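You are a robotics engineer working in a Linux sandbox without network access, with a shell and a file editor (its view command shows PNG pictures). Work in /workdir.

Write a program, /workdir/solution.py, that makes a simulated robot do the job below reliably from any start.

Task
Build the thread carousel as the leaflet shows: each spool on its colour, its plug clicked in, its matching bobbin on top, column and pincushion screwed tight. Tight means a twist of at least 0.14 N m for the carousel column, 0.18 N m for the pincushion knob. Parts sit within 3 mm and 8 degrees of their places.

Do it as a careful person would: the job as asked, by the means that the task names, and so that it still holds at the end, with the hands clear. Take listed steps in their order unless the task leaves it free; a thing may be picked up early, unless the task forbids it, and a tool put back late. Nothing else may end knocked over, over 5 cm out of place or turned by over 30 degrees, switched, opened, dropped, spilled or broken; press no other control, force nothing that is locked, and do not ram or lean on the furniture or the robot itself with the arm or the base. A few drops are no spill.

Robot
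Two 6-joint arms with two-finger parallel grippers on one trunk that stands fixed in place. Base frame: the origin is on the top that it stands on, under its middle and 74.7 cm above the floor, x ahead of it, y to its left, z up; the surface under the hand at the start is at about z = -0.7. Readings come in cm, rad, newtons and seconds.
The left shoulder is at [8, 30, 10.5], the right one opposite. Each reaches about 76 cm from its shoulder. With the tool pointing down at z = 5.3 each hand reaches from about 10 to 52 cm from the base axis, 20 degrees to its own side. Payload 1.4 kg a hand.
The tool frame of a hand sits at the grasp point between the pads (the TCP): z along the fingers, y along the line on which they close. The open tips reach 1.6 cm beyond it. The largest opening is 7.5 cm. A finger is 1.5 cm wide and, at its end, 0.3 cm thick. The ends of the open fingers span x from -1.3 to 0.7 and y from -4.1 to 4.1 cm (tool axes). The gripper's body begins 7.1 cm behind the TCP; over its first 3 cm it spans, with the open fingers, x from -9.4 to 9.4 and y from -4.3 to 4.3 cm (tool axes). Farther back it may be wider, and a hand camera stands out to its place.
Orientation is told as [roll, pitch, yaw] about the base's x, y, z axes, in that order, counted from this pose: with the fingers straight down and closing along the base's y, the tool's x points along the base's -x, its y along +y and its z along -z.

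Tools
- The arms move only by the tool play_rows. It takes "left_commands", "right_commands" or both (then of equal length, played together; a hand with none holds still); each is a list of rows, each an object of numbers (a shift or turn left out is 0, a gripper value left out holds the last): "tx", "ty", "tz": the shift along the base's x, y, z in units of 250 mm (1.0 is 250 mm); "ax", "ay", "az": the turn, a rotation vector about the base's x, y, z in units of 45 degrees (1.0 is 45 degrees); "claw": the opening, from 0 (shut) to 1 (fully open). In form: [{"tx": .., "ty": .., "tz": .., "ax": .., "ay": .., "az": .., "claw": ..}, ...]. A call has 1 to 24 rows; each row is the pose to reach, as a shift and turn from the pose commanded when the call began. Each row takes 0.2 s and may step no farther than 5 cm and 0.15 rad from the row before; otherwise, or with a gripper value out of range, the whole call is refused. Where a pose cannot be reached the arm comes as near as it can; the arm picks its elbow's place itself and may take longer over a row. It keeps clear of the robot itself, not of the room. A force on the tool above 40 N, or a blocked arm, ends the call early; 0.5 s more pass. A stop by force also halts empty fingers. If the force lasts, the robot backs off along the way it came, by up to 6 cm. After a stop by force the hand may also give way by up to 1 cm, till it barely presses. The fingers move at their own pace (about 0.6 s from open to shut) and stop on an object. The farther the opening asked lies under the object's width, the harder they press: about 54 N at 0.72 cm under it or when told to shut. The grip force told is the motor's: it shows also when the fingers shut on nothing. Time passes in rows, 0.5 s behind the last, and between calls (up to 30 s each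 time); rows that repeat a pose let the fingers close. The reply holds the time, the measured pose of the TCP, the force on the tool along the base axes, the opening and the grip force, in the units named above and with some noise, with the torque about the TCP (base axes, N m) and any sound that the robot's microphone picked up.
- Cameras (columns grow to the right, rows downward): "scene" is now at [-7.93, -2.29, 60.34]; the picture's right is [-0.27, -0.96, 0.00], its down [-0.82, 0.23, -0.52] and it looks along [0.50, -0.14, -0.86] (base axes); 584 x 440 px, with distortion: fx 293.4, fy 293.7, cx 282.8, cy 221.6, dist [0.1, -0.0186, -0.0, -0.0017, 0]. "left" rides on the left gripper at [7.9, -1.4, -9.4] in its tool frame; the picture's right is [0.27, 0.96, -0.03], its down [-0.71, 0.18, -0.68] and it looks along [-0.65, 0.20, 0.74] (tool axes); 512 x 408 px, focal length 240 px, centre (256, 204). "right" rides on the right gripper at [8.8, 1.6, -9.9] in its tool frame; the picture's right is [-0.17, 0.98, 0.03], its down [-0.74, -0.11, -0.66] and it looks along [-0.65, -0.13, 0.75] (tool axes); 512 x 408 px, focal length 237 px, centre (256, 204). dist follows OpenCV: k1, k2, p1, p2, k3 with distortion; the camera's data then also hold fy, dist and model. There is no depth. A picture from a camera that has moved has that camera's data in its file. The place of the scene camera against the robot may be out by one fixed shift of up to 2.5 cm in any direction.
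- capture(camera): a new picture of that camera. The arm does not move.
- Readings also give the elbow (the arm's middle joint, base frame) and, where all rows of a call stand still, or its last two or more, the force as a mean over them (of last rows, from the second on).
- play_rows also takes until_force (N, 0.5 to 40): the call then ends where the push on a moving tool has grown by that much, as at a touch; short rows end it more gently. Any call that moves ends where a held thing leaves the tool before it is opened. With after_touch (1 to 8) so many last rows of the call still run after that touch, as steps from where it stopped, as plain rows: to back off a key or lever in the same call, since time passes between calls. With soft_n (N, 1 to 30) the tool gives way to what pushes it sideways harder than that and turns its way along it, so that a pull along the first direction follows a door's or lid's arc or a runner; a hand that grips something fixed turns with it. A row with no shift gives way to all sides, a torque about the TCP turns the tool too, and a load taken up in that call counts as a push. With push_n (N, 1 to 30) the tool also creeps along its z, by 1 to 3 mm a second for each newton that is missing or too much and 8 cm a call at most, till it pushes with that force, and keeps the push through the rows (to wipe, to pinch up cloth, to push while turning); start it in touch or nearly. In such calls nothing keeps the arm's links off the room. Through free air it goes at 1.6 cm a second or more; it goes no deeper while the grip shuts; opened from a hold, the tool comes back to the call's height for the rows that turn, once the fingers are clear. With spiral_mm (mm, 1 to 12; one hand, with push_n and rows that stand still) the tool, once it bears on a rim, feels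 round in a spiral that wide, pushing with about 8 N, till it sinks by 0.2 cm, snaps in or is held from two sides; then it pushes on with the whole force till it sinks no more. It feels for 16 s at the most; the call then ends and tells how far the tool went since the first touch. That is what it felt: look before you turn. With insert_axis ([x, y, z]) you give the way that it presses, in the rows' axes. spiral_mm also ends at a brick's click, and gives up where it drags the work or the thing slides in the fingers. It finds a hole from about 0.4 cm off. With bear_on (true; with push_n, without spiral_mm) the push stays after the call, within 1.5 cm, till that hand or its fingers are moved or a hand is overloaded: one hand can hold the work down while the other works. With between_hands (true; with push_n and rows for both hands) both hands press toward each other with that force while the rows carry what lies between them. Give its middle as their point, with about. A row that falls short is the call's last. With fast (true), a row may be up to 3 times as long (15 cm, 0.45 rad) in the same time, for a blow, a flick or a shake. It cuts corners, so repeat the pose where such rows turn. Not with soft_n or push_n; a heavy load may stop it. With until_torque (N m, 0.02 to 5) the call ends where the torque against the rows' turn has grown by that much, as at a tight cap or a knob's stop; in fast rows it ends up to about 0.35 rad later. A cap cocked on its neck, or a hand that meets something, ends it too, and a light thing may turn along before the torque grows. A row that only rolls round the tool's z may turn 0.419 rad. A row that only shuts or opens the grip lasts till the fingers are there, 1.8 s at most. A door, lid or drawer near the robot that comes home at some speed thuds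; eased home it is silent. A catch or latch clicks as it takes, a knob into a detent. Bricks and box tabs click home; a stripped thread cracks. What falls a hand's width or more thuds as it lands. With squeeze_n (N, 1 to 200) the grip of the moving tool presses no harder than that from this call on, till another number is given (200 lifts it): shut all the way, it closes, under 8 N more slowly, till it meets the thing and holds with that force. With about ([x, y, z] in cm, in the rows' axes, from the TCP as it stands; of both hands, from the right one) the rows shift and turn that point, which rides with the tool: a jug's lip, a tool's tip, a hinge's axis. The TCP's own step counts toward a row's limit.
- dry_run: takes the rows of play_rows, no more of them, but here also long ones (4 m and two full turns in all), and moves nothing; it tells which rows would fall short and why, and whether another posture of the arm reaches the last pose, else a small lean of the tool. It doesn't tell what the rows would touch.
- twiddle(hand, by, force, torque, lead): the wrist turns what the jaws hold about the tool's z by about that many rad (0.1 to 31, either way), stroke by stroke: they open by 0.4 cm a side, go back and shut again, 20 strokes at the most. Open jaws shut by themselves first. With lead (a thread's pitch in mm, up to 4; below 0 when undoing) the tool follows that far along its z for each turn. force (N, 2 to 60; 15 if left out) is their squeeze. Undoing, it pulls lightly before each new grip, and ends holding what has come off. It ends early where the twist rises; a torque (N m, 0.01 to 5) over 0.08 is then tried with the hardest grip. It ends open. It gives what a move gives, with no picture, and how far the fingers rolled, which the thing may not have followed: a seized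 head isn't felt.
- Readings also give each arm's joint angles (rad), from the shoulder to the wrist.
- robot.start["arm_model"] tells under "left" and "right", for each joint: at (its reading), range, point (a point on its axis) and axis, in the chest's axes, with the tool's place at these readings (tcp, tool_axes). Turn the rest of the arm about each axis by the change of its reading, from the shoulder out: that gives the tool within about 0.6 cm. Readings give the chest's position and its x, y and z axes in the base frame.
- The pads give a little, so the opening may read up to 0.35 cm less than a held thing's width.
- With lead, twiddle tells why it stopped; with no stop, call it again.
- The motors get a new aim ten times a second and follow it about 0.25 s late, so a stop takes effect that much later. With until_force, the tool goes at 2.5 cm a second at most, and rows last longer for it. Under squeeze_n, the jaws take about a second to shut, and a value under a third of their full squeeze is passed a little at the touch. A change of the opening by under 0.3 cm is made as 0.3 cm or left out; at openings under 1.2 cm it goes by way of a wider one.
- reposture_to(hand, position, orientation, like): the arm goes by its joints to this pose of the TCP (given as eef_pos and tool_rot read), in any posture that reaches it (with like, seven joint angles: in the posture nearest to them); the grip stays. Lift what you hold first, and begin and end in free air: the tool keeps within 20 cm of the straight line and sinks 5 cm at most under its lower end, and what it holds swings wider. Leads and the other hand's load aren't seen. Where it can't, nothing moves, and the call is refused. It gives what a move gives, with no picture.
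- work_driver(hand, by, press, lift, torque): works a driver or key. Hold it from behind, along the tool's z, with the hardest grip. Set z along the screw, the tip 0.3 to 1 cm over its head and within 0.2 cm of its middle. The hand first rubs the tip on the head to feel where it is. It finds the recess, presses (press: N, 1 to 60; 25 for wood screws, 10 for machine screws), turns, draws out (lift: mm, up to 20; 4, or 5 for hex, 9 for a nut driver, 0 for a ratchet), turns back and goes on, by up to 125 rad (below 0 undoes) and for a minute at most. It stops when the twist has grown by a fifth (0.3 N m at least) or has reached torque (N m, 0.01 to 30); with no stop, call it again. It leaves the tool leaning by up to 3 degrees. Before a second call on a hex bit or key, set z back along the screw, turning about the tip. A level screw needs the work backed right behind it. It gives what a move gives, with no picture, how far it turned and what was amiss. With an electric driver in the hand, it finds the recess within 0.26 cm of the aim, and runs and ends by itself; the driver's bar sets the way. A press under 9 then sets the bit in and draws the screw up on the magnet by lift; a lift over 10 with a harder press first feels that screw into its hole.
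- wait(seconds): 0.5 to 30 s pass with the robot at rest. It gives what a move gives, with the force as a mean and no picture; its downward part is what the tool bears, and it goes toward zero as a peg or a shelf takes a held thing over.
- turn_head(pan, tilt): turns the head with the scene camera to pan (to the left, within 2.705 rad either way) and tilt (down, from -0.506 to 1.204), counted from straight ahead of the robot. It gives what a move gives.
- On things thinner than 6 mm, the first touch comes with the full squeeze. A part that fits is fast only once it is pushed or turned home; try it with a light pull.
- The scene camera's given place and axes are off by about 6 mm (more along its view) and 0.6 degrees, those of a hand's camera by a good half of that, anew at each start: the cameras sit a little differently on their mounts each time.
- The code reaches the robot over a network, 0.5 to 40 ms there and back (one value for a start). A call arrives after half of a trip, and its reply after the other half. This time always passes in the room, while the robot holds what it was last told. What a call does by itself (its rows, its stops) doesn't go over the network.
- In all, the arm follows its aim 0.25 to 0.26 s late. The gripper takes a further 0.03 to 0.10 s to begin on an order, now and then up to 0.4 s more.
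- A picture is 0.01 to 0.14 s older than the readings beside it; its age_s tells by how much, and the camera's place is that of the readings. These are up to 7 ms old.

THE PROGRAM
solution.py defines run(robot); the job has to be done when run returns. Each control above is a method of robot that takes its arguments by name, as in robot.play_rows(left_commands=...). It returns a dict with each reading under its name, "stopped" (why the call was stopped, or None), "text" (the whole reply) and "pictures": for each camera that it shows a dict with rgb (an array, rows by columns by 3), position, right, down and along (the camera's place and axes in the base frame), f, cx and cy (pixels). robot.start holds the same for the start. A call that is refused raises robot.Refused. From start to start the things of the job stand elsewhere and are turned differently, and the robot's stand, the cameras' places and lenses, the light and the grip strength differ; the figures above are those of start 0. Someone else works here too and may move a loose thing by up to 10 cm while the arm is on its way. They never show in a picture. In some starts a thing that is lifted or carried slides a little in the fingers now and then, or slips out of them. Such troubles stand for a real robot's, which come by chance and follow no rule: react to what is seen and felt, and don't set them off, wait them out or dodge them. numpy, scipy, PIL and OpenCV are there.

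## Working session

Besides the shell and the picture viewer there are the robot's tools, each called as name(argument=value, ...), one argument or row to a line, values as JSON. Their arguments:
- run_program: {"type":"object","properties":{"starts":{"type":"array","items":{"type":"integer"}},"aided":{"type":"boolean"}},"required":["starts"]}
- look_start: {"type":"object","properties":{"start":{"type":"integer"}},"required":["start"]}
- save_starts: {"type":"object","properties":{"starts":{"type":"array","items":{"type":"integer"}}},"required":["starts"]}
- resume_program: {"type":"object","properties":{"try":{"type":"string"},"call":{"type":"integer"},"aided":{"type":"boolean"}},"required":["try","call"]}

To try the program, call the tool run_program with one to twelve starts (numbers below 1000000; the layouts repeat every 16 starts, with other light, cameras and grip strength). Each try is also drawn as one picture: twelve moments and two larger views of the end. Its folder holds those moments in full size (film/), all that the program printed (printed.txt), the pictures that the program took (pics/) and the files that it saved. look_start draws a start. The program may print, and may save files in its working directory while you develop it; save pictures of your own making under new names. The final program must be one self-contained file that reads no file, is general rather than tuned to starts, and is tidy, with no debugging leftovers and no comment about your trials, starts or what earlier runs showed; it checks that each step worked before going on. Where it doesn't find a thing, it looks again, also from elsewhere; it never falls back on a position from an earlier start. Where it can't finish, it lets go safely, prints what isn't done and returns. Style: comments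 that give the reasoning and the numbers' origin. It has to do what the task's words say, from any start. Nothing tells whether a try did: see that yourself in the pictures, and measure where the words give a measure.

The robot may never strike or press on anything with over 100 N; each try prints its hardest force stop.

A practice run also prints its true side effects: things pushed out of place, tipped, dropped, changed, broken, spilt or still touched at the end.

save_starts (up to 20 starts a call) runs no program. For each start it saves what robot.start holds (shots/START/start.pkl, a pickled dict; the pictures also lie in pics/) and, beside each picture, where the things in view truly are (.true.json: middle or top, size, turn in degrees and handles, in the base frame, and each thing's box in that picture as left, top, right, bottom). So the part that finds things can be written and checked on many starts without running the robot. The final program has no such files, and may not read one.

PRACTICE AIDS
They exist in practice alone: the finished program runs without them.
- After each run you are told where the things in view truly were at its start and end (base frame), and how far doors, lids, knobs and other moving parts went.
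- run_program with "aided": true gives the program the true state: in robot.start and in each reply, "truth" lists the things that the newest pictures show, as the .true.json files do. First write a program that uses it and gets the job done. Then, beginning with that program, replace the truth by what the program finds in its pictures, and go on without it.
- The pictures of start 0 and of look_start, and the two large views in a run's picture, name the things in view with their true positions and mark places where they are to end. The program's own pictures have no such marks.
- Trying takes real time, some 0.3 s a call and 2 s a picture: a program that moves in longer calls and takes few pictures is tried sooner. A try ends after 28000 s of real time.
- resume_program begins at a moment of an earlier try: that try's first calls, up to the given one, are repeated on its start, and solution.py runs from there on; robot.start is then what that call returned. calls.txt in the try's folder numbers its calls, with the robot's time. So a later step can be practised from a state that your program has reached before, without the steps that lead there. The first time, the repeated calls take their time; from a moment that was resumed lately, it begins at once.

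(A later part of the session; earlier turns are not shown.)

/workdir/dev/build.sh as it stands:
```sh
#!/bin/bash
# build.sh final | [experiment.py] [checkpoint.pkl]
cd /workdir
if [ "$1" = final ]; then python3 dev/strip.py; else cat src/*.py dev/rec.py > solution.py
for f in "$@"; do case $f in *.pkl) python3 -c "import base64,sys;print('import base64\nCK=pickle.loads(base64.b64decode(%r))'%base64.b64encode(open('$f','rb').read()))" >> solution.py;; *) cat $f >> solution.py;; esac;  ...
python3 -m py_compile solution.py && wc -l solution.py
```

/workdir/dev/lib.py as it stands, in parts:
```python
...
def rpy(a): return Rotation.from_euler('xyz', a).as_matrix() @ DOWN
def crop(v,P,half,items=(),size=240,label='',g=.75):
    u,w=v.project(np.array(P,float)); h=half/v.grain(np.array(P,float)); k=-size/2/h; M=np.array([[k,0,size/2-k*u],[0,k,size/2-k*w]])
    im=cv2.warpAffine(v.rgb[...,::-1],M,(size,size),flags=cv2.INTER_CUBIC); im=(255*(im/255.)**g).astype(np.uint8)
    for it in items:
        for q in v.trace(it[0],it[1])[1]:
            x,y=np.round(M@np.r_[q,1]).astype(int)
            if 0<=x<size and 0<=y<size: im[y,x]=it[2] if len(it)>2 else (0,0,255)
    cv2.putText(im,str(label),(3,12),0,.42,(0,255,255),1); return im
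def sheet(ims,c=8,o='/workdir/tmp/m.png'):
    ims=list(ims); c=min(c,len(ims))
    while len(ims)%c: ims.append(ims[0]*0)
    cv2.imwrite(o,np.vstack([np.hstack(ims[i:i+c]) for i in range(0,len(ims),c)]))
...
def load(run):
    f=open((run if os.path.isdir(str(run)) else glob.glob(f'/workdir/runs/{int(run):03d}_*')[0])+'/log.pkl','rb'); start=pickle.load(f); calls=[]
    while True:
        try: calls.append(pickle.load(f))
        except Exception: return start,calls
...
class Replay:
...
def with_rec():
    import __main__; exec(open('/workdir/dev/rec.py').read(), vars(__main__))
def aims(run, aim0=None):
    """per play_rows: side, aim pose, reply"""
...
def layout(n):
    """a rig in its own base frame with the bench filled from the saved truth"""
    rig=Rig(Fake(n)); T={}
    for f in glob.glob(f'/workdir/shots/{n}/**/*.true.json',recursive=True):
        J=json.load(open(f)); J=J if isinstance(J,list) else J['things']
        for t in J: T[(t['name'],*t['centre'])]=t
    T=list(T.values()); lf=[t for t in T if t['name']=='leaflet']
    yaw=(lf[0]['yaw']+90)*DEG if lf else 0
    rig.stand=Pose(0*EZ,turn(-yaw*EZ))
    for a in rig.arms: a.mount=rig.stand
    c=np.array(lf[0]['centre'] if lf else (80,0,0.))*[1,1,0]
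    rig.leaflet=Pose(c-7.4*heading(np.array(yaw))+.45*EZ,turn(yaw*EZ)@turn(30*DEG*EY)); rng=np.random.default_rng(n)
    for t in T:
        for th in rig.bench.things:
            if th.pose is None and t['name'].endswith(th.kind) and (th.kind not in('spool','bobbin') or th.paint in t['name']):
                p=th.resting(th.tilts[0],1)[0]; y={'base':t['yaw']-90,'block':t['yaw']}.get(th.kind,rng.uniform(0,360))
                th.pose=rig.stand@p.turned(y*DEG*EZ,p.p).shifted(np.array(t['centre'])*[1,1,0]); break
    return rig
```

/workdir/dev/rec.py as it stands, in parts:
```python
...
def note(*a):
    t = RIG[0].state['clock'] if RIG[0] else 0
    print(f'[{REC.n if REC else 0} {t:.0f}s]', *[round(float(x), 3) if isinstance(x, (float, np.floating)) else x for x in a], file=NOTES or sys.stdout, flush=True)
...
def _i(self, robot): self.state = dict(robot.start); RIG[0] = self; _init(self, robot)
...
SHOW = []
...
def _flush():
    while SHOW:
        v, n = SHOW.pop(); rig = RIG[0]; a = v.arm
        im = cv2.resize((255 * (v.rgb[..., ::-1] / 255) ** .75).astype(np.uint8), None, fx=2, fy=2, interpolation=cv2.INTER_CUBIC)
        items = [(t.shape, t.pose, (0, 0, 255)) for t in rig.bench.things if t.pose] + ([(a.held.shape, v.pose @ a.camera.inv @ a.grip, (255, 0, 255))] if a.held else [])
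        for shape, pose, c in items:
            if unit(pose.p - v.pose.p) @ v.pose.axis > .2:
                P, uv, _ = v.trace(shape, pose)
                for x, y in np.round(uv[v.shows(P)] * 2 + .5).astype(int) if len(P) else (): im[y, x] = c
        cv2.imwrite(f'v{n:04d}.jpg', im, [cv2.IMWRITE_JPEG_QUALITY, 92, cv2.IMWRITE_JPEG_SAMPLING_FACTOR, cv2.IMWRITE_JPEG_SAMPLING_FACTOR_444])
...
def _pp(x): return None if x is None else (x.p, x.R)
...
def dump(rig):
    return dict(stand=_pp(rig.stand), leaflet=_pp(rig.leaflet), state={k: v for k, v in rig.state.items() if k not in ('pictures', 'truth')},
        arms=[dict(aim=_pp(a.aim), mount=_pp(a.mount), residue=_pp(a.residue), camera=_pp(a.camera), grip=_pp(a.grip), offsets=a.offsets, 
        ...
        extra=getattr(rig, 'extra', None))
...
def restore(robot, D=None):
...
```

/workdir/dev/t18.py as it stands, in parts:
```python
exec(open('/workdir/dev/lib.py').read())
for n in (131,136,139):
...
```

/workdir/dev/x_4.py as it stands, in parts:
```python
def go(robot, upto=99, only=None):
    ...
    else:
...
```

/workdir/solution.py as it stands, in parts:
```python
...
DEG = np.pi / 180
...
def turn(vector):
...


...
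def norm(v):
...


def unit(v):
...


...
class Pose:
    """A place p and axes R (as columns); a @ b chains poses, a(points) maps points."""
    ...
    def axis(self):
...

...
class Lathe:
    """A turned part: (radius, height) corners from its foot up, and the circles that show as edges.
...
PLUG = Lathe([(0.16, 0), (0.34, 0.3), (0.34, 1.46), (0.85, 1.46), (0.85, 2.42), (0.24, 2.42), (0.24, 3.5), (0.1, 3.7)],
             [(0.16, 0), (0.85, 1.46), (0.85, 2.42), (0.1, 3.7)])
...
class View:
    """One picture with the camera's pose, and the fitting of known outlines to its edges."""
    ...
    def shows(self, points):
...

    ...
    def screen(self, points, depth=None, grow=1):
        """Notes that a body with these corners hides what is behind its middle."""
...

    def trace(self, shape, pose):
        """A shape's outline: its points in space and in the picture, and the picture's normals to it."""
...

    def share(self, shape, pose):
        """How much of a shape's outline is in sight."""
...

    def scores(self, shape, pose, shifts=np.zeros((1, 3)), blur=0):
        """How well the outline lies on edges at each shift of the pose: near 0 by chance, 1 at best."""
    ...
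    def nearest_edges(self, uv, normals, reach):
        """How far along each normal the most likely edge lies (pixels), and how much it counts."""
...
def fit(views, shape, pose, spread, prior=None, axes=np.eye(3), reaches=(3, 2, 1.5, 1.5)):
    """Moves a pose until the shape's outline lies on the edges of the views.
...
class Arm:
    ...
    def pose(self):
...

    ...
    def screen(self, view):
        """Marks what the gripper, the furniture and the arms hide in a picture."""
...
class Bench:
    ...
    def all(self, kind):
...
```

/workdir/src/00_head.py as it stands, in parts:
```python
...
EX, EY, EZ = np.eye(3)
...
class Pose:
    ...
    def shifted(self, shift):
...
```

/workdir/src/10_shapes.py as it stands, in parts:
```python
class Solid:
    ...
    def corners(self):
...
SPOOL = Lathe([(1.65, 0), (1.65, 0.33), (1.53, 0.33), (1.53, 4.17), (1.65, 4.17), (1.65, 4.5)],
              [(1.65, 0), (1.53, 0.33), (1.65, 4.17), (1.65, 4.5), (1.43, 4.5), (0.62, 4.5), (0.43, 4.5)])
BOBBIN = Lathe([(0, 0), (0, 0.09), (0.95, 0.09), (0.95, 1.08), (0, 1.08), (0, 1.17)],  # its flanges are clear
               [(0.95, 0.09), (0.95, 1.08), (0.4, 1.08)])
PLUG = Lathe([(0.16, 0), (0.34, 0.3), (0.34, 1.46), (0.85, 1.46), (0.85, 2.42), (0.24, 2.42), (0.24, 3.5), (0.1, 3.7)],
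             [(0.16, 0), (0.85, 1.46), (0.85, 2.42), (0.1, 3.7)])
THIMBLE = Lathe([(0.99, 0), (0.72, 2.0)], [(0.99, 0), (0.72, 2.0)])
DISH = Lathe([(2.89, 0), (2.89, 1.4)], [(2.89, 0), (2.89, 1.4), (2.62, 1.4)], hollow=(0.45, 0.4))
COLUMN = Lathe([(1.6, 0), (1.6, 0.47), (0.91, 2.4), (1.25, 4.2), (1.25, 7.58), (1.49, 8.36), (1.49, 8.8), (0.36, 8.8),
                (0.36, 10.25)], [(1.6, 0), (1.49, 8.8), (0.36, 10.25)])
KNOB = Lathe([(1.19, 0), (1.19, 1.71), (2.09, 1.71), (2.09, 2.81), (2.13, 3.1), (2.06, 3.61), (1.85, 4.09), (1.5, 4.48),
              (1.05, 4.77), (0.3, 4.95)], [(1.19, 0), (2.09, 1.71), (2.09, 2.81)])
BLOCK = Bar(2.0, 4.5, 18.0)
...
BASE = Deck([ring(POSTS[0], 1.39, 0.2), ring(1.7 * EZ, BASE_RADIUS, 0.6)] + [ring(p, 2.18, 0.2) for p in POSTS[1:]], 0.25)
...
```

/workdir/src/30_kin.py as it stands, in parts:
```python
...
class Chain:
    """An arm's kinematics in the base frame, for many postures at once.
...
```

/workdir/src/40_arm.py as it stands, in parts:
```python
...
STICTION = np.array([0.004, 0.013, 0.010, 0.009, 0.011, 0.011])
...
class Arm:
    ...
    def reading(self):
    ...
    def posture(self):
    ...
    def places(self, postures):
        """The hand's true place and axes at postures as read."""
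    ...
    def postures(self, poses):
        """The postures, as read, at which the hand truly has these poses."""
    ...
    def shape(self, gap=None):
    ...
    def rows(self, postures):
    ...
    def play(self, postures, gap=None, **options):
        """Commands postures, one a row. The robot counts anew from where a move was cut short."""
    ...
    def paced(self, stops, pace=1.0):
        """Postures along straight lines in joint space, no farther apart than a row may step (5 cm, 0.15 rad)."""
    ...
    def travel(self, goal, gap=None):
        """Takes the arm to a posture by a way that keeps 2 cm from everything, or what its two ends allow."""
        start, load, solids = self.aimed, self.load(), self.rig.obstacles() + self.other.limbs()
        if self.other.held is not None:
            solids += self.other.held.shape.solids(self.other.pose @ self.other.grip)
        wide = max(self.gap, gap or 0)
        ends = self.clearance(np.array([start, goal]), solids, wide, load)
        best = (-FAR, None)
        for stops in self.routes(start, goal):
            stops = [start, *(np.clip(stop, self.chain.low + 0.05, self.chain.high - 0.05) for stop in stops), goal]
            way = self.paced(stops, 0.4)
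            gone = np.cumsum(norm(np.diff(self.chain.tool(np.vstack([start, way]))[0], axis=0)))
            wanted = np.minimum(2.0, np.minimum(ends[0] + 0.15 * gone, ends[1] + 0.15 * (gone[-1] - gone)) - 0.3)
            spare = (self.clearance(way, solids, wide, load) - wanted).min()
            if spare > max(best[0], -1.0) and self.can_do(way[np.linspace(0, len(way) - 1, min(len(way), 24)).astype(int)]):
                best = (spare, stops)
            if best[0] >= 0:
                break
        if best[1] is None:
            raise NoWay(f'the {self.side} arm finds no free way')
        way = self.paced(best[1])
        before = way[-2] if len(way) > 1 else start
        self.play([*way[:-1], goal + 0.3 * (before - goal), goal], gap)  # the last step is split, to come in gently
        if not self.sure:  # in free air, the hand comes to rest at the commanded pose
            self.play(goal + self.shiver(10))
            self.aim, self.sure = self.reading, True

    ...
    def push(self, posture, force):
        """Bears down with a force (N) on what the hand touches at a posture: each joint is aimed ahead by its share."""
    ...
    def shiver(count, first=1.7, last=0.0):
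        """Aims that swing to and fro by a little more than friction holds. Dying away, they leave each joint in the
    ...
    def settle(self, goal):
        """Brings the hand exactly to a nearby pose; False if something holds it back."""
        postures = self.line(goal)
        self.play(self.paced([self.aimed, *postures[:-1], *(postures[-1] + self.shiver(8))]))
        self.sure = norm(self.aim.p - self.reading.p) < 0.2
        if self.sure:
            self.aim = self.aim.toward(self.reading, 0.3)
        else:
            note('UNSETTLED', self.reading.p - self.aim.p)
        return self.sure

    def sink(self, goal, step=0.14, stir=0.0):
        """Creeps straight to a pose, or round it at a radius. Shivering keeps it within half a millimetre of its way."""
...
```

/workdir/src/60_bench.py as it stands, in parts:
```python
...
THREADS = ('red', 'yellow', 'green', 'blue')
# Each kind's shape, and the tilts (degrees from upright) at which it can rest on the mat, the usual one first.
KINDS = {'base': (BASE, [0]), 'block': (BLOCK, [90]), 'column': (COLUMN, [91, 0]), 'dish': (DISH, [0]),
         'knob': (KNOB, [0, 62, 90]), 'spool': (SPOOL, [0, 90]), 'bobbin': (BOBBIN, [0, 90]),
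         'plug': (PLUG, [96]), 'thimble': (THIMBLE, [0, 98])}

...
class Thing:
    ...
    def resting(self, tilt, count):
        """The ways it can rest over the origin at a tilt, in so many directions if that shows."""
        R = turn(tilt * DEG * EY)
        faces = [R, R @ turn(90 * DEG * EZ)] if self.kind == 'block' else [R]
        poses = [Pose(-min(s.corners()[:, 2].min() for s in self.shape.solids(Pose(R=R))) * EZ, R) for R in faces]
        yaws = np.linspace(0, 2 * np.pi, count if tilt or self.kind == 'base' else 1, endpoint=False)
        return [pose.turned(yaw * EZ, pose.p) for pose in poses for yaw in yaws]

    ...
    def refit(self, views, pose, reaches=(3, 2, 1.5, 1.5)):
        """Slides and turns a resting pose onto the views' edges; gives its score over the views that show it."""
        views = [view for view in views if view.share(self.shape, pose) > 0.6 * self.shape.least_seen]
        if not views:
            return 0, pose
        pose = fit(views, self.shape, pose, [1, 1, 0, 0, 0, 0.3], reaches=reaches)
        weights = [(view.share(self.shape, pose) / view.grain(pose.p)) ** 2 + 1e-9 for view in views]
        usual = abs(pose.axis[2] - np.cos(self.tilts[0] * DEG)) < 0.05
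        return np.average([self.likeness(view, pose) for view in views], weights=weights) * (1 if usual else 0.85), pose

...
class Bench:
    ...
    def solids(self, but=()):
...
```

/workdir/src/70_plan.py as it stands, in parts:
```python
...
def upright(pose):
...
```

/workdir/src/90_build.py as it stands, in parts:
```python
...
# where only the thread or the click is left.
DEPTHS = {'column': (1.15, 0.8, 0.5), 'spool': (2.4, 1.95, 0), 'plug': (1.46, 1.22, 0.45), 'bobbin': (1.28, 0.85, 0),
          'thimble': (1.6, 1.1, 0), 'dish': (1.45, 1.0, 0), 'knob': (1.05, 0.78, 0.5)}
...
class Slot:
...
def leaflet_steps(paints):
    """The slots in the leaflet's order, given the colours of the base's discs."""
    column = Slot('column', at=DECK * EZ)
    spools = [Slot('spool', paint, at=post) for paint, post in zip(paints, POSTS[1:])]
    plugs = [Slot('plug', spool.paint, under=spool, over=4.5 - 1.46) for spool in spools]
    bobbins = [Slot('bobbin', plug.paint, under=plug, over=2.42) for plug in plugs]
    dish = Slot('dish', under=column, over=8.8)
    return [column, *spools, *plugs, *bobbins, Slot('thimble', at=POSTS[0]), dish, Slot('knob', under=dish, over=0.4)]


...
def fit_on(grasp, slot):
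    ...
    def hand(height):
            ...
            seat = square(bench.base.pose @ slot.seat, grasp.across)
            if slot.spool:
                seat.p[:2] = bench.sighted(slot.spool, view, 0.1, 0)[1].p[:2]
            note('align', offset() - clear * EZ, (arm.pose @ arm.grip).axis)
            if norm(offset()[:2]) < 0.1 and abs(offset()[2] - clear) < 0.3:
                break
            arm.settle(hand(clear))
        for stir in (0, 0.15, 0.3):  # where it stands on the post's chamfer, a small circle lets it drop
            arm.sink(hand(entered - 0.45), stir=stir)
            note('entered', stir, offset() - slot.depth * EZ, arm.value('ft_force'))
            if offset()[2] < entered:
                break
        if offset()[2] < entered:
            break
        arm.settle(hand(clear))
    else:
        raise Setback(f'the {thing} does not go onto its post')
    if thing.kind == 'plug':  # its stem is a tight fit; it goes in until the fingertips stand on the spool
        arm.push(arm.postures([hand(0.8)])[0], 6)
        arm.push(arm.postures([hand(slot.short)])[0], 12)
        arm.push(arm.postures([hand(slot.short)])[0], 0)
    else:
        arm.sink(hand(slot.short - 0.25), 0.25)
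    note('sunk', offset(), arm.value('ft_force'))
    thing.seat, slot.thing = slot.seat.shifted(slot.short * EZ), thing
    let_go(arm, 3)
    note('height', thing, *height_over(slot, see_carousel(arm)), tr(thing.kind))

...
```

```bash
cd /workdir && python3 - <<'E'
p='dev/rec.py'; s=open(p).read()
s=s.replace("""        v, n = SHOW.pop(); rig = RIG[0]; a = v.arm
""","""        v, n = SHOW.pop(); rig = RIG[0]; a = v.arm
        with open('views.pkl', 'ab') as f: pickle.dump((n, a.side, _pp(v.pose), v.anchored, v.posture, dump(rig)), f)
""")
open(p,'w').write(s)
open('dev/lib.py','a').write('''
def seen(run, only=None):
    """{n: view} of a run, each with .rig as it was then, and .truth"""
    d=run if os.path.isdir(str(run)) else glob.glob(f'/workdir/runs/{int(run):03d}_*')[0]
    G=dict(globals()); src=open('/workdir/dev/rec.py').read(); exec('RIG=[None]\\n'+src[src.index('def _pp'):],G)
    st,calls=load(d); f=open(d+'/views.pkl','rb'); out={}
    class R: start={}
    while True:
        try: n,side,pose,anch,q,D=pickle.load(f)
        except EOFError: return out
        if only and n not in only: continue
        r=calls[n-1][2]; v=View(r['pictures'][side]); v.rig=G['restore'](R,D); v.arm=v.rig.arms[side=='right']; v.pose,v.anchored,v.posture,v.truth,v.n=Pose(*pose),anch,q,r.get('truth'),n
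        v.arm.screen(v); out[n]=v
''')
E
cat > tmp/a.py <<'E'
import os,sys
exec(open('/workdir/dev/lib.py').read())
rp=Replay(20); os.makedirs('/tmp/rp',exist_ok=True); os.chdir('/tmp/rp')
src=open('/workdir/runs/020_start10/solution.py').read().replace("""        v, n = SHOW.pop(); rig = RIG[0]; a = v.arm
""","""        v, n = SHOW.pop(); rig = RIG[0]; a = v.arm
        with open('/workdir/runs/020_start10/views.pkl', 'ab') as f: pickle.dump((n, a.side, _pp(v.pose), v.anchored, v.posture, dump(rig)), f)
        continue
""")
G={}; exec(src,G); G['run'](rp)
E
python3 tmp/a.py | tail -2
cat > dev/fitshape.py <<'E'
exec(open('/workdir/dev/lib.py').read())
import inspect as _i
def fitshape(fn,sets,free_z=False):
    """sets: list of [views, pose, lying]"""
    names=list(_i.signature(fn).parameters); x0=np.array(fn.__defaults__); x=x0.copy(); n=len(x); m=len(sets)
    for reach in (3,3,2,2,2,1.5,1.5,1.5):
        sp=np.r_[np.full(n,.2),np.concatenate([[5,5,.3 if free_z or s[2] else .001,*[.1 if s[2] else .01]*2,.2] for s in sets])]
        H=np.diag(1/sp**2); g=np.r_[(x0-x)/sp[:n]**2,np.zeros(6*m)]
        for k,(vs,P,_) in enumerate(sets):
            for v in vs:
                pts,uv,nr=v.trace(fn(*x),P); off,w=v.nearest_edges(uv,nr,reach); w=v.shows(pts)*w/(1+(off/.35/reach)**2); J=np.zeros((len(uv),n+6*m))
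                for i in range(n+6):
                    e=np.eye(n+6)[i]*1e-5; u2=v.trace(fn(*(x+e[:n])),Pose(P.p+e[n:n+3],turn(e[n+3:])@P.R))[1]
                    if u2.shape==uv.shape and np.abs(u2-uv).max()<.1: J[:,i+6*k*(i>=n)]=((u2-uv)*nr).sum(1)/1e-5
                H+=J.T@(J*w[:,None]); g+=J.T@(w*off)
        e=np.linalg.solve(H,g); x=x+e[:n]
        for k,s in enumerate(sets): s[1]=Pose(s[1].p+e[n+6*k:][:3],turn(e[n+6*k+3:][:3])@s[1].R)
    sh=fn(*x); print(fn.__name__,' '.join(f'{a}={b:.3f}' for a,b in zip(names,x)))
    for vs,P,_ in sets:
        E=np.array([(fit([v],sh,P,[1,1,1,1e-4,1e-4,1e-4]).p-P.p)@unit(P.p-v.pose.p) for v in vs])
        print(len(vs),P.p,'tilt',round(np.arccos(P.axis[2])/DEG,1),'score',np.mean([v.scores(sh,P)[0] for v in vs]).round(2),'depth err',E.mean().round(2),E.std().round(2))
    return sh
E
cat > tmp/a.py <<'E'
exec(open('/workdir/dev/fitshape.py').read())
V=seen(20)
def plug(rt=.16,ht=.3,rs=.34,h0=1.46,rc=.87,h1=2.42,rp=.24,hp=3.5,rq=.1,rtop=.85,H=3.7): return Lathe([(rt,0),(rs,ht),(rs,h0),(rc,h0),(rc,h1),(rp,h1),(rp,hp),(rq,H)],[(rt,0),(rc,h0),(rtop,h1),(rq,H)])
sets=[]
for t in V[min(V)].rig.bench.all('plug'):
    k=V[min(V)].rig.bench.things.index(t)
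    vs=[v for v in V.values() if v.anchored and v.rig.bench.things[k].pose and norm(v.rig.bench.things[k].pose.p-t.pose.p)<.4 and v.share(PLUG,t.pose)>.8 and norm(v.pose.p-t.pose.p)<24 and v.scores(PLUG,t.pose)[0]>.4]
    if len(vs)>2: sets.append([vs,t.pose,not t.seat])
sh=fitshape(plug,sets,True)
sheet([crop(v,P.p,2.3,[(sh,P)],size=300,label=v.n) for vs,P,_ in sets for v in sorted(vs,key=lambda v:norm(v.pose.p-P.p))[:4]],4)
E
python3 tmp/a.py
```

```text
real 12 in calls 0 cpu 12 calls 111
plug rt=0.178 ht=0.208 rs=0.314 h0=1.426 rc=0.894 h1=2.259 rp=0.265 hp=3.430 rq=0.162 rtop=0.904 H=3.661
12 [22.57  1.6   7.05] tilt 0.2 score 0.79 depth err -0.02 0.04
4 [ 16.05 -17.02   0.78] tilt 101.8 score 0.5 depth err 0.15 0.08
```

View /workdir/tmp/m.png

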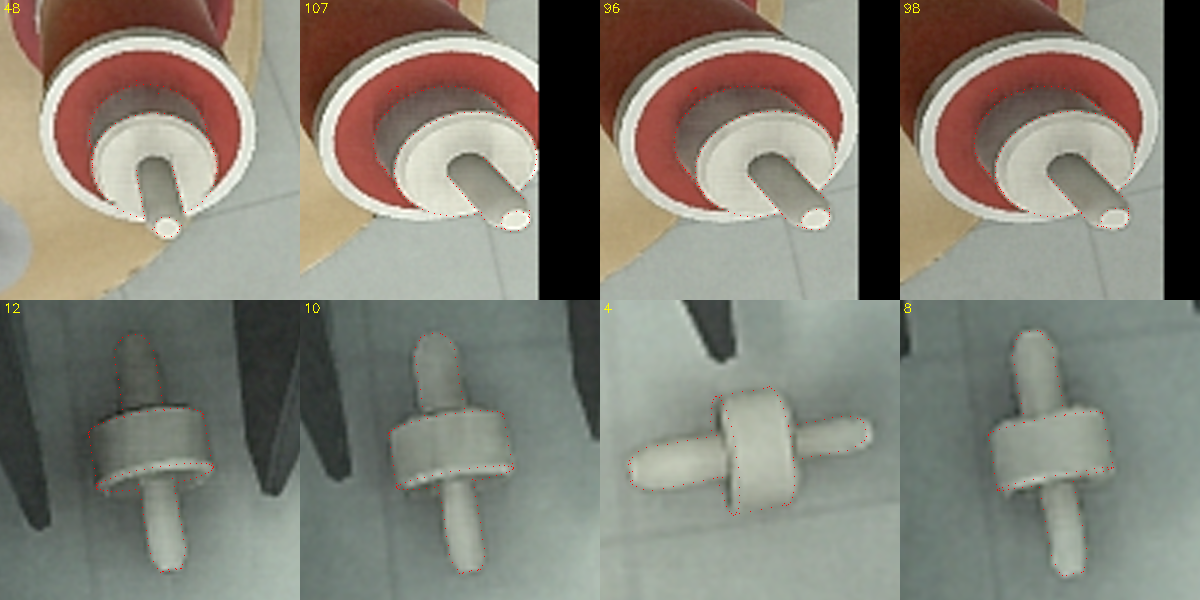

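```bash
cd /workdir && cat >> dev/fitshape.py <<'E'
def gather(V,kind,near=24,least=.4):
    sets=[]
    for v in sorted(V.values(),key=lambda v:-v.n):
        for t in v.rig.bench.all(kind):
            if t.pose and v.anchored and v.share(t.shape,t.pose)>.7 and norm(v.pose.p-t.pose.p)<near and v.scores(t.shape,t.pose)[0]>least:
                s=[s for s in sets if norm(s[1].p-t.pose.p)<.35]
                if s: s[0][0].append(v)
                else: sets.append([[v],t.pose,not upright(t.pose)])
    return [[s[0][::len(s[0])//8+1],*s[1:]] for s in sets if len(s[0])>2]
E
cat > tmp/a.py <<'E'
exec(open('/workdir/dev/fitshape.py').read())
V=seen(20)
def plug(rt=.18,ht=.3,rs=.32,rs2=.36,h0=1.4,rc=.9,h1=2.3,h2=2.4,rp=.26,hp=3.45,rq=.16,rtop=.8,H=3.7): return Lathe([(rt,0),(rs,ht),(rs2,h0),(rc,h0),(rc,h1),(rtop,h2),(rp,h2),(rp,hp),(rq,H)],[(rt,0),(rc,h0),(rc,h1),(rtop,h2),(rq,H)])
sets=gather(V,'plug')
sh=fitshape(plug,sets,True)
sheet([crop(v,P.p,2.2,[(sh,P)],size=400,label=v.n) for vs,P,l in sets if l for v in vs if v.n in(4,27,74)],4)
E
python3 tmp/a.py
```

```text
plug rt=0.230 ht=0.259 rs=0.342 rs2=0.281 h0=1.440 rc=0.902 h1=2.251 h2=2.381 rp=0.267 hp=3.420 rq=0.160 rtop=0.810 H=3.664
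6 [22.58  1.6   7.06] tilt 0.8 score 0.75 depth err -0.04 0.05
7 [20.12  7.66  6.94] tilt 0.6 score 0.85 depth err -0.02 0.05
4 [31.91 -3.9   0.83] tilt 96.4 score 0.49 depth err 0.16 0.23
5 [ 14.55 -11.64   0.82] tilt 96.5 score 0.47 depth err -0.04 0.04
4 [ 16.06 -16.99   0.7 ] tilt 98.0 score 0.54 depth err 0.26 0.06
```

View /workdir/tmp/m.png

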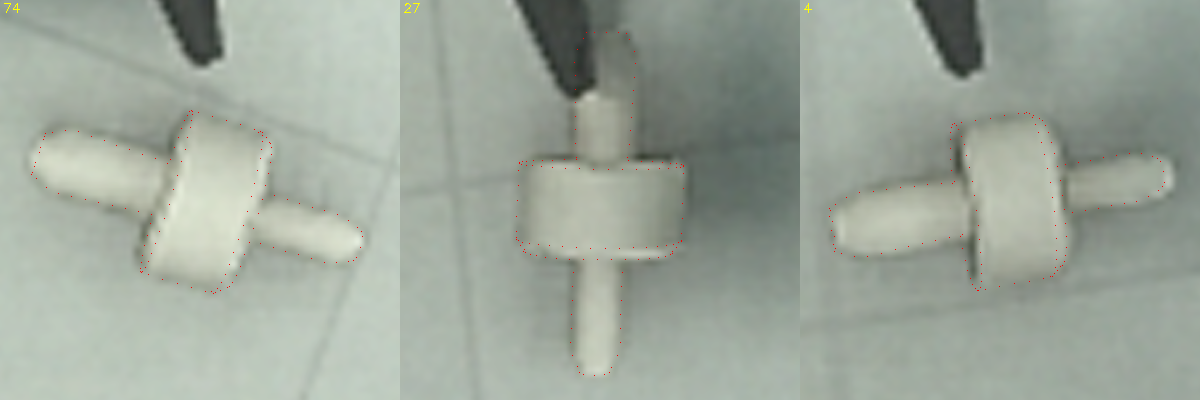

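```bash
cd /workdir && cat > tmp/a.py <<'E'
exec(open('/workdir/dev/lib.py').read())
for run in sorted(glob.glob('runs/00[789]_*')+glob.glob('runs/011_*')):
    st,calls=load(run); A=aims(run)
    for side in ('left','right'):
        c=Chain(st['arm_model'][side],np.array(st['chest position'])); rows=[]; prev=None
        for i,s,a,r in A:
            if s!=side: continue
            if r['stopped'] or any('reach' in k for k in r): break
            rd=Pose(r[s+'_eef_pos'],rpy(r[s+'_tool_rot'])); q=c.posture(rd.p,rd.R)
            if prev is not None and len(rows)<9: rows.append((a,q,np.tanh((q-prev)/.02)))
            prev=q
        if len(rows)<5: continue
        def f(x): return np.concatenate([(c.posture(a.p+x[:3],turn(x[3:6]/100)@a.R)-q)*1000-x[6:]*sg for a,q,sg in rows]+[x[:6]*.5])
        o=least_squares(f,np.zeros(12),loss='soft_l1',f_scale=2)
        print(run[5:],side[0],len(rows),o.x[6:].round(),'res',f(o.x)[:-6].reshape(-1,6).std(0).round())
E
python3 tmp/a.py | sed 's/  */ /g'
```

```text
007_start107 l 7 [ 6. 10. 9. 9. 6. 8.] res [3. 4. 2. 5. 1. 1.]
007_start107 r 8 [ 3. 10. 9. 7. 8. 5.] res [2. 5. 5. 6. 2. 5.]
007_start96 l 6 [ 6. 12. 11. 10. 10. 5.] res [3. 3. 4. 3. 3. 3.]
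007_start96 r 8 [ 5. 11. 10. 7. 11. 6.] res [3. 2. 3. 3. 3. 5.]
008_start103 l 9 [ 6. 10. 9. 11. 10. 9.] res [3. 5. 3. 7. 3. 3.]
008_start103 r 9 [ 5. 13. 11. 11. 8. 8.] res [ 3. 6. 6. 16. 3. 3.]
008_start112 l 9 [ 5. 11. 8. 10. 10. 9.] res [2. 6. 3. 2. 2. 4.]
008_start112 r 9 [ 5. 12. 12. 9. 10. 6.] res [4. 5. 8. 4. 4. 5.]
009_start128 l 7 [ 5. 10. 10. 11. 8. 11.] res [3. 5. 3. 9. 3. 3.]
009_start128 r 8 [ 4. 11. 7. 11. 11. 5.] res [1. 4. 5. 3. 2. 3.]
009_start130 l 9 [ 3. 13. 11. 7. 10. 9.] res [3. 5. 3. 3. 5. 4.]
009_start130 r 8 [ 3. 7. 7. 12. 7. 6.] res [3. 4. 3. 9. 4. 5.]
009_start131 l 8 [ 5. 9. 8. 11. 8. 5.] res [1. 4. 2. 3. 3. 2.]
009_start131 r 8 [ 5. 9. 7. 6. 11. 5.] res [ 3. 5. 4. 12. 5. 3.]
009_start136 l 7 [ 4. 9. 6. 10. 9. 7.] res [2. 2. 2. 2. 1. 3.]
009_start136 r 9 [ 5. 7. 9. 13. 9. 4.] res [2. 3. 6. 7. 2. 6.]
009_start139 l 7 [ 5. 10. 8. 11. 8. 7.] res [3. 8. 5. 7. 6. 5.]
009_start139 r 8 [ 4. 10. 12. 13. 9. 8.] res [ 5. 8. 3. 10. 2. 6.]
009_start141 l 9 [ 5. 10. 11. 10. 13. 6.] res [ 3. 7. 11. 9. 4. 2.]
009_start141 r 9 [ 4. 11. 10. 12. 9. 4.] res [2. 3. 5. 7. 4. 3.]
011_start10 l 9 [ 5. 13. 12. 9. 9. 7.] res [2. 5. 4. 5. 3. 4.]
011_start10 r 9 [ 3. 11. 9. 9. 11. 7.] res [2. 4. 2. 4. 3. 3.]
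```

```bash
cd /workdir && cat > tmp/e.py <<'E'
def experiment(robot):
    rig=restore(robot); arm=rig.arms[0]
    for q in ([-.3,-1.1,1.2,-.56,.5,-.99],[-.2,-1.6,2.,-.49,-1.1,-1.35]):
        q=np.array(q); arm.travel(q); P=Pose(*arm.places(q))
        for amps in (np.linspace(1.7,0,8),np.r_[np.linspace(2.2,.8,7),0],np.r_[np.linspace(2.8,.8,7),0],np.r_[np.linspace(2.8,.8,11),0]):
            out=[]; Q=[]
            for d in (2*EZ,-2*EZ,2*EX,-2*EX):
                arm.play(arm.paced([arm.aimed,arm.postures([P.shifted(d)])[0]]))
                arm.play(q+np.outer(amps*(-1.)**np.arange(len(amps)),STICTION*[1,1,-1,1,-1,1])); out.append(arm.reading.p-arm.aim.p); Q.append((arm.posture-q)*1000)
            note(amps[0],len(amps),np.mean(out,0),np.ptp(out,axis=0),np.mean(Q,0).round(),np.ptp(Q,axis=0).round())
E
dev/build.sh tmp/e.py runs/020_start10/ck0445.pkl
```

```text
1867 solution.py
```

resume_program(
  try="020_start10",
  call=445,
)

```text
start 10: the program ran to its end; ended at 686 s after 70 calls; force stops 0; side effects: none; picture: runs/021_start10/film.png
truly, at the start (base frame, cm): carousel base middle [18.8, -1.0, 1.8], turned 0.0 degrees; red silk spool middle [45.0, 28.1, 1.9], turned 163.0 degrees; red silk bobbin middle [39.6, 22.2, 0.2], turned -151.0 degrees; yellow silk spool middle [37.4, 29.6, 1.9], turned -110.0 degrees; yellow silk bobbin middle [50.5, 22.7, 0.2], turned 177.0 degrees; green silk spool middle [32.5, 42.1, 1.9], turned -120.0 degrees; green silk bobbin middle [38.8, 10.2, 0.2], turned 156.0 degrees; blue silk spool middle [22.9, -28.1, 1.9], turned 105.0 degrees; blue silk bobbin middle [44.2, 13.3, 0.2], turned 154.0 degrees; quilting thimble middle [55.7, -32.1, 0.7], turned 64.0 degrees; brass dish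 middle [40.9, -31.8, 0.3], turned -36.0 degrees; bobbin plug middle [50.5, -11.0, 0.5], turned -45.0 degrees; bobbin plug middle [32.7, -9.6, 0.5], turned 122.0 degrees; bobbin plug middle [15.4, -20.8, 0.5], turned -151.0 degrees; bobbin plug middle [19.5, -35.2, 0.5], turned -139.0 degrees; carousel column middle [38.0, -1.6, 1.2], turned 163.0 degrees
truly, at the end (base frame, cm): carousel base middle [18.8, -1.1, 1.8], turned -2.0 degrees; red silk spool middle [24.0, -3.0, 3.9], turned 145.0 degrees; yellow silk spool middle [22.2, 3.3, 3.9], turned 151.0 degrees; yellow silk bobbin middle [50.5, 22.7, 0.2], turned 177.0 degrees; green silk spool middle [15.7, 3.5, 3.9], turned 164.0 degrees; green silk bobbin middle [38.8, 10.2, 0.2], turned 156.0 degrees; blue silk spool middle [13.4, -2.6, 3.9], turned 150.0 degrees; blue silk bobbin middle [44.2, 13.3, 0.2], turned 154.0 degrees; quilting thimble middle [55.7, -32.1, 0.7], turned 64.0 degrees; brass dish middle [40.9, -31.8, 0.3], turned -36.0 degrees; bobbin plug middle [24.0, -3.1, 6.6], turned -87.0 degrees; bobbin plug middle [32.7, -9.6, 0.5], turned 122.0 degrees; bobbin plug middle [22.2, 3.3, 6.6], turned 73.0 degrees; bobbin plug middle [19.5, -35.2, 0.5], turned -139.0 degrees; carousel column middle [18.8, -1.1, 6.8], turned -75.0 degrees; pincushion knob middle [34.7, 4.5, 2.1], turned -95.0 degrees
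real 43 in calls 43 cpu 1 calls 70
```

```bash
cd /workdir && W=150 dev/n 021
```

```text
[12 597s] 1.7 8 [.04 .06 -.06] [.08 .03 .47] [2. 1. . -2. -1. .] [3. 12. 6. 5. 8. 2.]
[20 608s] 2.2 8 [-.01 .09 -.05] [.23 .09 .56] [2. . 1. -. -1. .] [3. 11. 13. 6. 7. 7.]
[28 619s] 2.8 8 [.02 .1 .] [.14 .1 .46] [1. . -. 1. 2. -.] [1. 9. 2. 7. 2. 4.]
[36 634s] 2.8 12 [.01 .15 -.03] [.09 .13 .14] [2. . 1. . 3. -1.] [3. 2. 7. 10. 2. 6.]
[46 649s] 1.7 8 [.04 .06 .08] [.11 .05 .08] [2. . -5. 12. 2. -1.] [2. 2. 6. 6. 3. 5.]
[54 660s] 2.2 8 [.09 .09 .09] [.14 .09 .2] [4. -2. -4. 9. 3. -5.] [3. 7. 4. 6. 4. 5.]
[62 671s] 2.8 8 [.07 .13 .1] [.1 .08 .06] [5. -3. -4. 11. 3. -2.] [3. 2. 2. 6. 3. 11.]
[70 686s] 2.8 12 [.09 .08 .15] [.11 .12 .09] [4. -2. -5. 9. 1. -5.] [5. 4. 5. 5. 2. 8.]
```

```bash
cd /workdir && python3 - <<'E'
def sub(p,*pairs):
    s=open(p).read()
    for a,b in zip(pairs[::2],pairs[1::2]):
        assert s.count(a)==1,(p,a,s.count(a))
        s=s.replace(a,b)
    open(p,'w').write(s)
import inspect
open('dev/ed.py','w').write('''def sub(p,*pairs):
    import glob; p=glob.glob('/workdir/src/'+p+'*')[0] if p[0].isdigit() else p
    s=open(p).read()
    for a,b in zip(pairs[::2],pairs[1::2]):
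        assert s.count(a)==1,(p,a,s.count(a))
        s=s.replace(a,b)
    open(p,'w').write(s)
''')
exec(open('dev/ed.py').read())
sub('10',"""PLUG = Lathe([(0.16, 0), (0.34, 0.3), (0.34, 1.46), (0.85, 1.46), (0.85, 2.42), (0.24, 2.42), (0.24, 3.5), (0.1, 3.7)],
             [(0.16, 0), (0.85, 1.46), (0.85, 2.42), (0.1, 3.7)])""",
"""PLUG = Lathe([(0.21, 0), (0.35, 0.28), (0.29, 1.44), (0.9, 1.44), (0.9, 2.27), (0.81, 2.4), (0.27, 2.4), (0.27, 3.44),
              (0.16, 3.7)], [(0.21, 0), (0.9, 1.44), (0.9, 2.27), (0.16, 3.7)])""")
sub('60',"""# Each kind's shape, and the tilts (degrees from upright) at which it can rest on the mat, the usual one first.
KINDS = {'base': (BASE, [0]), 'block': (BLOCK, [90]), 'column': (COLUMN, [91, 0]), 'dish': (DISH, [0]),
         'knob': (KNOB, [0, 62, 90]), 'spool': (SPOOL, [0, 90]), 'bobbin': (BOBBIN, [0, 90]),
         'plug': (PLUG, [96]), 'thimble': (THIMBLE, [0, 98])}""",
"""# Each kind's shape, and the ways it can rest on the mat, the usual one first: degrees from upright, height of its middle.
KINDS = {'base': (BASE, {0: 0}), 'block': (BLOCK, {90: 1.0}), 'column': (COLUMN, {91: 1.53, 0: 5.125}),
         'dish': (DISH, {0: 0.7}), 'knob': (KNOB, {0: 2.475, 62: 2.2, 90: 2.1}), 'spool': (SPOOL, {0: 2.25, 90: 1.65}),
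         'bobbin': (BOBBIN, {0: 0.585, 90: 1.03}), 'plug': (PLUG, {96: 0.85}), 'thimble': (THIMBLE, {0: 1.0, 98: 0.85})}""",
"""        faces = [R, R @ turn(90 * DEG * EZ)] if self.kind == 'block' else [R]
        poses = [Pose(-min(s.corners()[:, 2].min() for s in self.shape.solids(Pose(R=R))) * EZ, R) for R in faces]
""","""        poses = [Pose(self.tilts[tilt] * EZ, R)]
        if self.kind == 'block':  # it may also stand on its narrow side
            poses.append(Pose(BLOCK.half[1] * EZ, R @ turn(90 * DEG * EZ)))
""","np.cos(self.tilts[0] * DEG)","np.cos(next(iter(self.tilts)) * DEG)")
sub('40',"""            self.play(goal + self.shiver(10))
""","""            self.play([*(goal + self.shiver(11, 2.8, 0.8)), goal])
""","""        self.sure = norm(self.aim.p - self.reading.p) < 0.2
""","""        if norm(self.aim.p - self.reading.p) > 0.13:  # a stretched arm has more friction and is slower
            self.play([*(postures[-1] + self.shiver(11, 2.8, 0.8)), postures[-1]])
        self.sure = norm(self.aim.p - self.reading.p) < 0.25
""")
sub('90',"'plug': (1.46, 1.22, 0.45)","'plug': (1.44, 1.0, 0.45)","over=4.5 - 1.46","over=4.5 - 1.44","over=2.42","over=2.4",
"""            arm.sink(hand(entered - 0.45), stir=stir)
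""","""            arm.sink(hand(entered - 0.45 * (thing.kind != 'plug')), stir=stir)
            if thing.kind == 'plug':
                arm.push(arm.postures([hand(0.8)])[0], 7)
""","""        arm.push(arm.postures([hand(0.8)])[0], 6)
""","")
sub('dev/lib.py',"th.tilts[0]","next(iter(th.tilts))")
E
echo "def experiment(robot): go(robot)" > tmp/e.py; dev/build.sh dev/x_4.py tmp/e.py runs/020_start10/ck0445.pkl
```

```text
1874 solution.py
```

resume_program(
  try="020_start10",
  call=445,
  aided=true,
)

```text
start 10: the program ran to its end; ended at 1213 s after 419 calls; force stops 0; side effects: none; picture: runs/022_start10/film.png
truly, at the start (base frame, cm): carousel base middle [18.8, -1.0, 1.8], turned 0.0 degrees; red silk spool middle [45.0, 28.1, 1.9], turned 163.0 degrees; red silk bobbin middle [39.6, 22.2, 0.2], turned -151.0 degrees; yellow silk spool middle [37.4, 29.6, 1.9], turned -110.0 degrees; yellow silk bobbin middle [50.5, 22.7, 0.2], turned 177.0 degrees; green silk spool middle [32.5, 42.1, 1.9], turned -120.0 degrees; green silk bobbin middle [38.8, 10.2, 0.2], turned 156.0 degrees; blue silk spool middle [22.9, -28.1, 1.9], turned 105.0 degrees; blue silk bobbin middle [44.2, 13.3, 0.2], turned 154.0 degrees; quilting thimble middle [55.7, -32.1, 0.7], turned 64.0 degrees; brass dish middle [40.9, -31.8, 0.3], turned -36.0 degrees; bobbin plug middle [50.5, -11.0, 0.5], turned -45.0 degrees; bobbin plug middle [32.7, -9.6, 0.5], turned 122.0 degrees; bobbin plug middle [15.4, -20.8, 0.5], turned -151.0 degrees; bobbin plug middle [19.5, -35.2, 0.5], turned -139.0 degrees; carousel column middle [38.0, -1.6, 1.2], turned 163.0 degrees
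truly, at the end (base frame, cm): carousel base middle [18.8, -1.1, 1.8], turned -2.0 degrees; red silk spool middle [24.0, -3.1, 3.9], turned 145.0 degrees; red silk bobbin middle [23.9, -3.1, 7.7], turned -167.0 degrees; yellow silk spool middle [22.2, 3.2, 3.9], turned 152.0 degrees; yellow silk bobbin middle [22.3, 3.2, 7.7], turned 147.0 degrees; green silk spool middle [15.7, 3.5, 3.9], turned 163.0 degrees; green silk bobbin middle [15.7, 3.6, 7.7], turned 156.0 degrees; blue silk spool middle [13.4, -2.7, 3.9], turned 149.0 degrees; blue silk bobbin middle [13.4, -2.7, 7.7], turned 109.0 degrees; quilting thimble middle [18.6, -6.7, 2.7], turned 108.0 degrees; brass dish middle [18.8, -1.1, 11.1], turned 23.0 degrees; bobbin plug middle [22.2, 3.2, 6.6], turned 74.0 degrees; bobbin plug middle [13.4, -2.7, 6.6], turned -150.0 degrees; carousel column middle [18.8, -1.1, 6.8], turned -76.0 degrees; pincushion knob middle [18.8, -1.1, 13.3], turned -126.0 degrees; plug block middle [34.2, -24.8, 0.6], turned -100.0 degrees
real 866 in calls 829 cpu 39 calls 419
```

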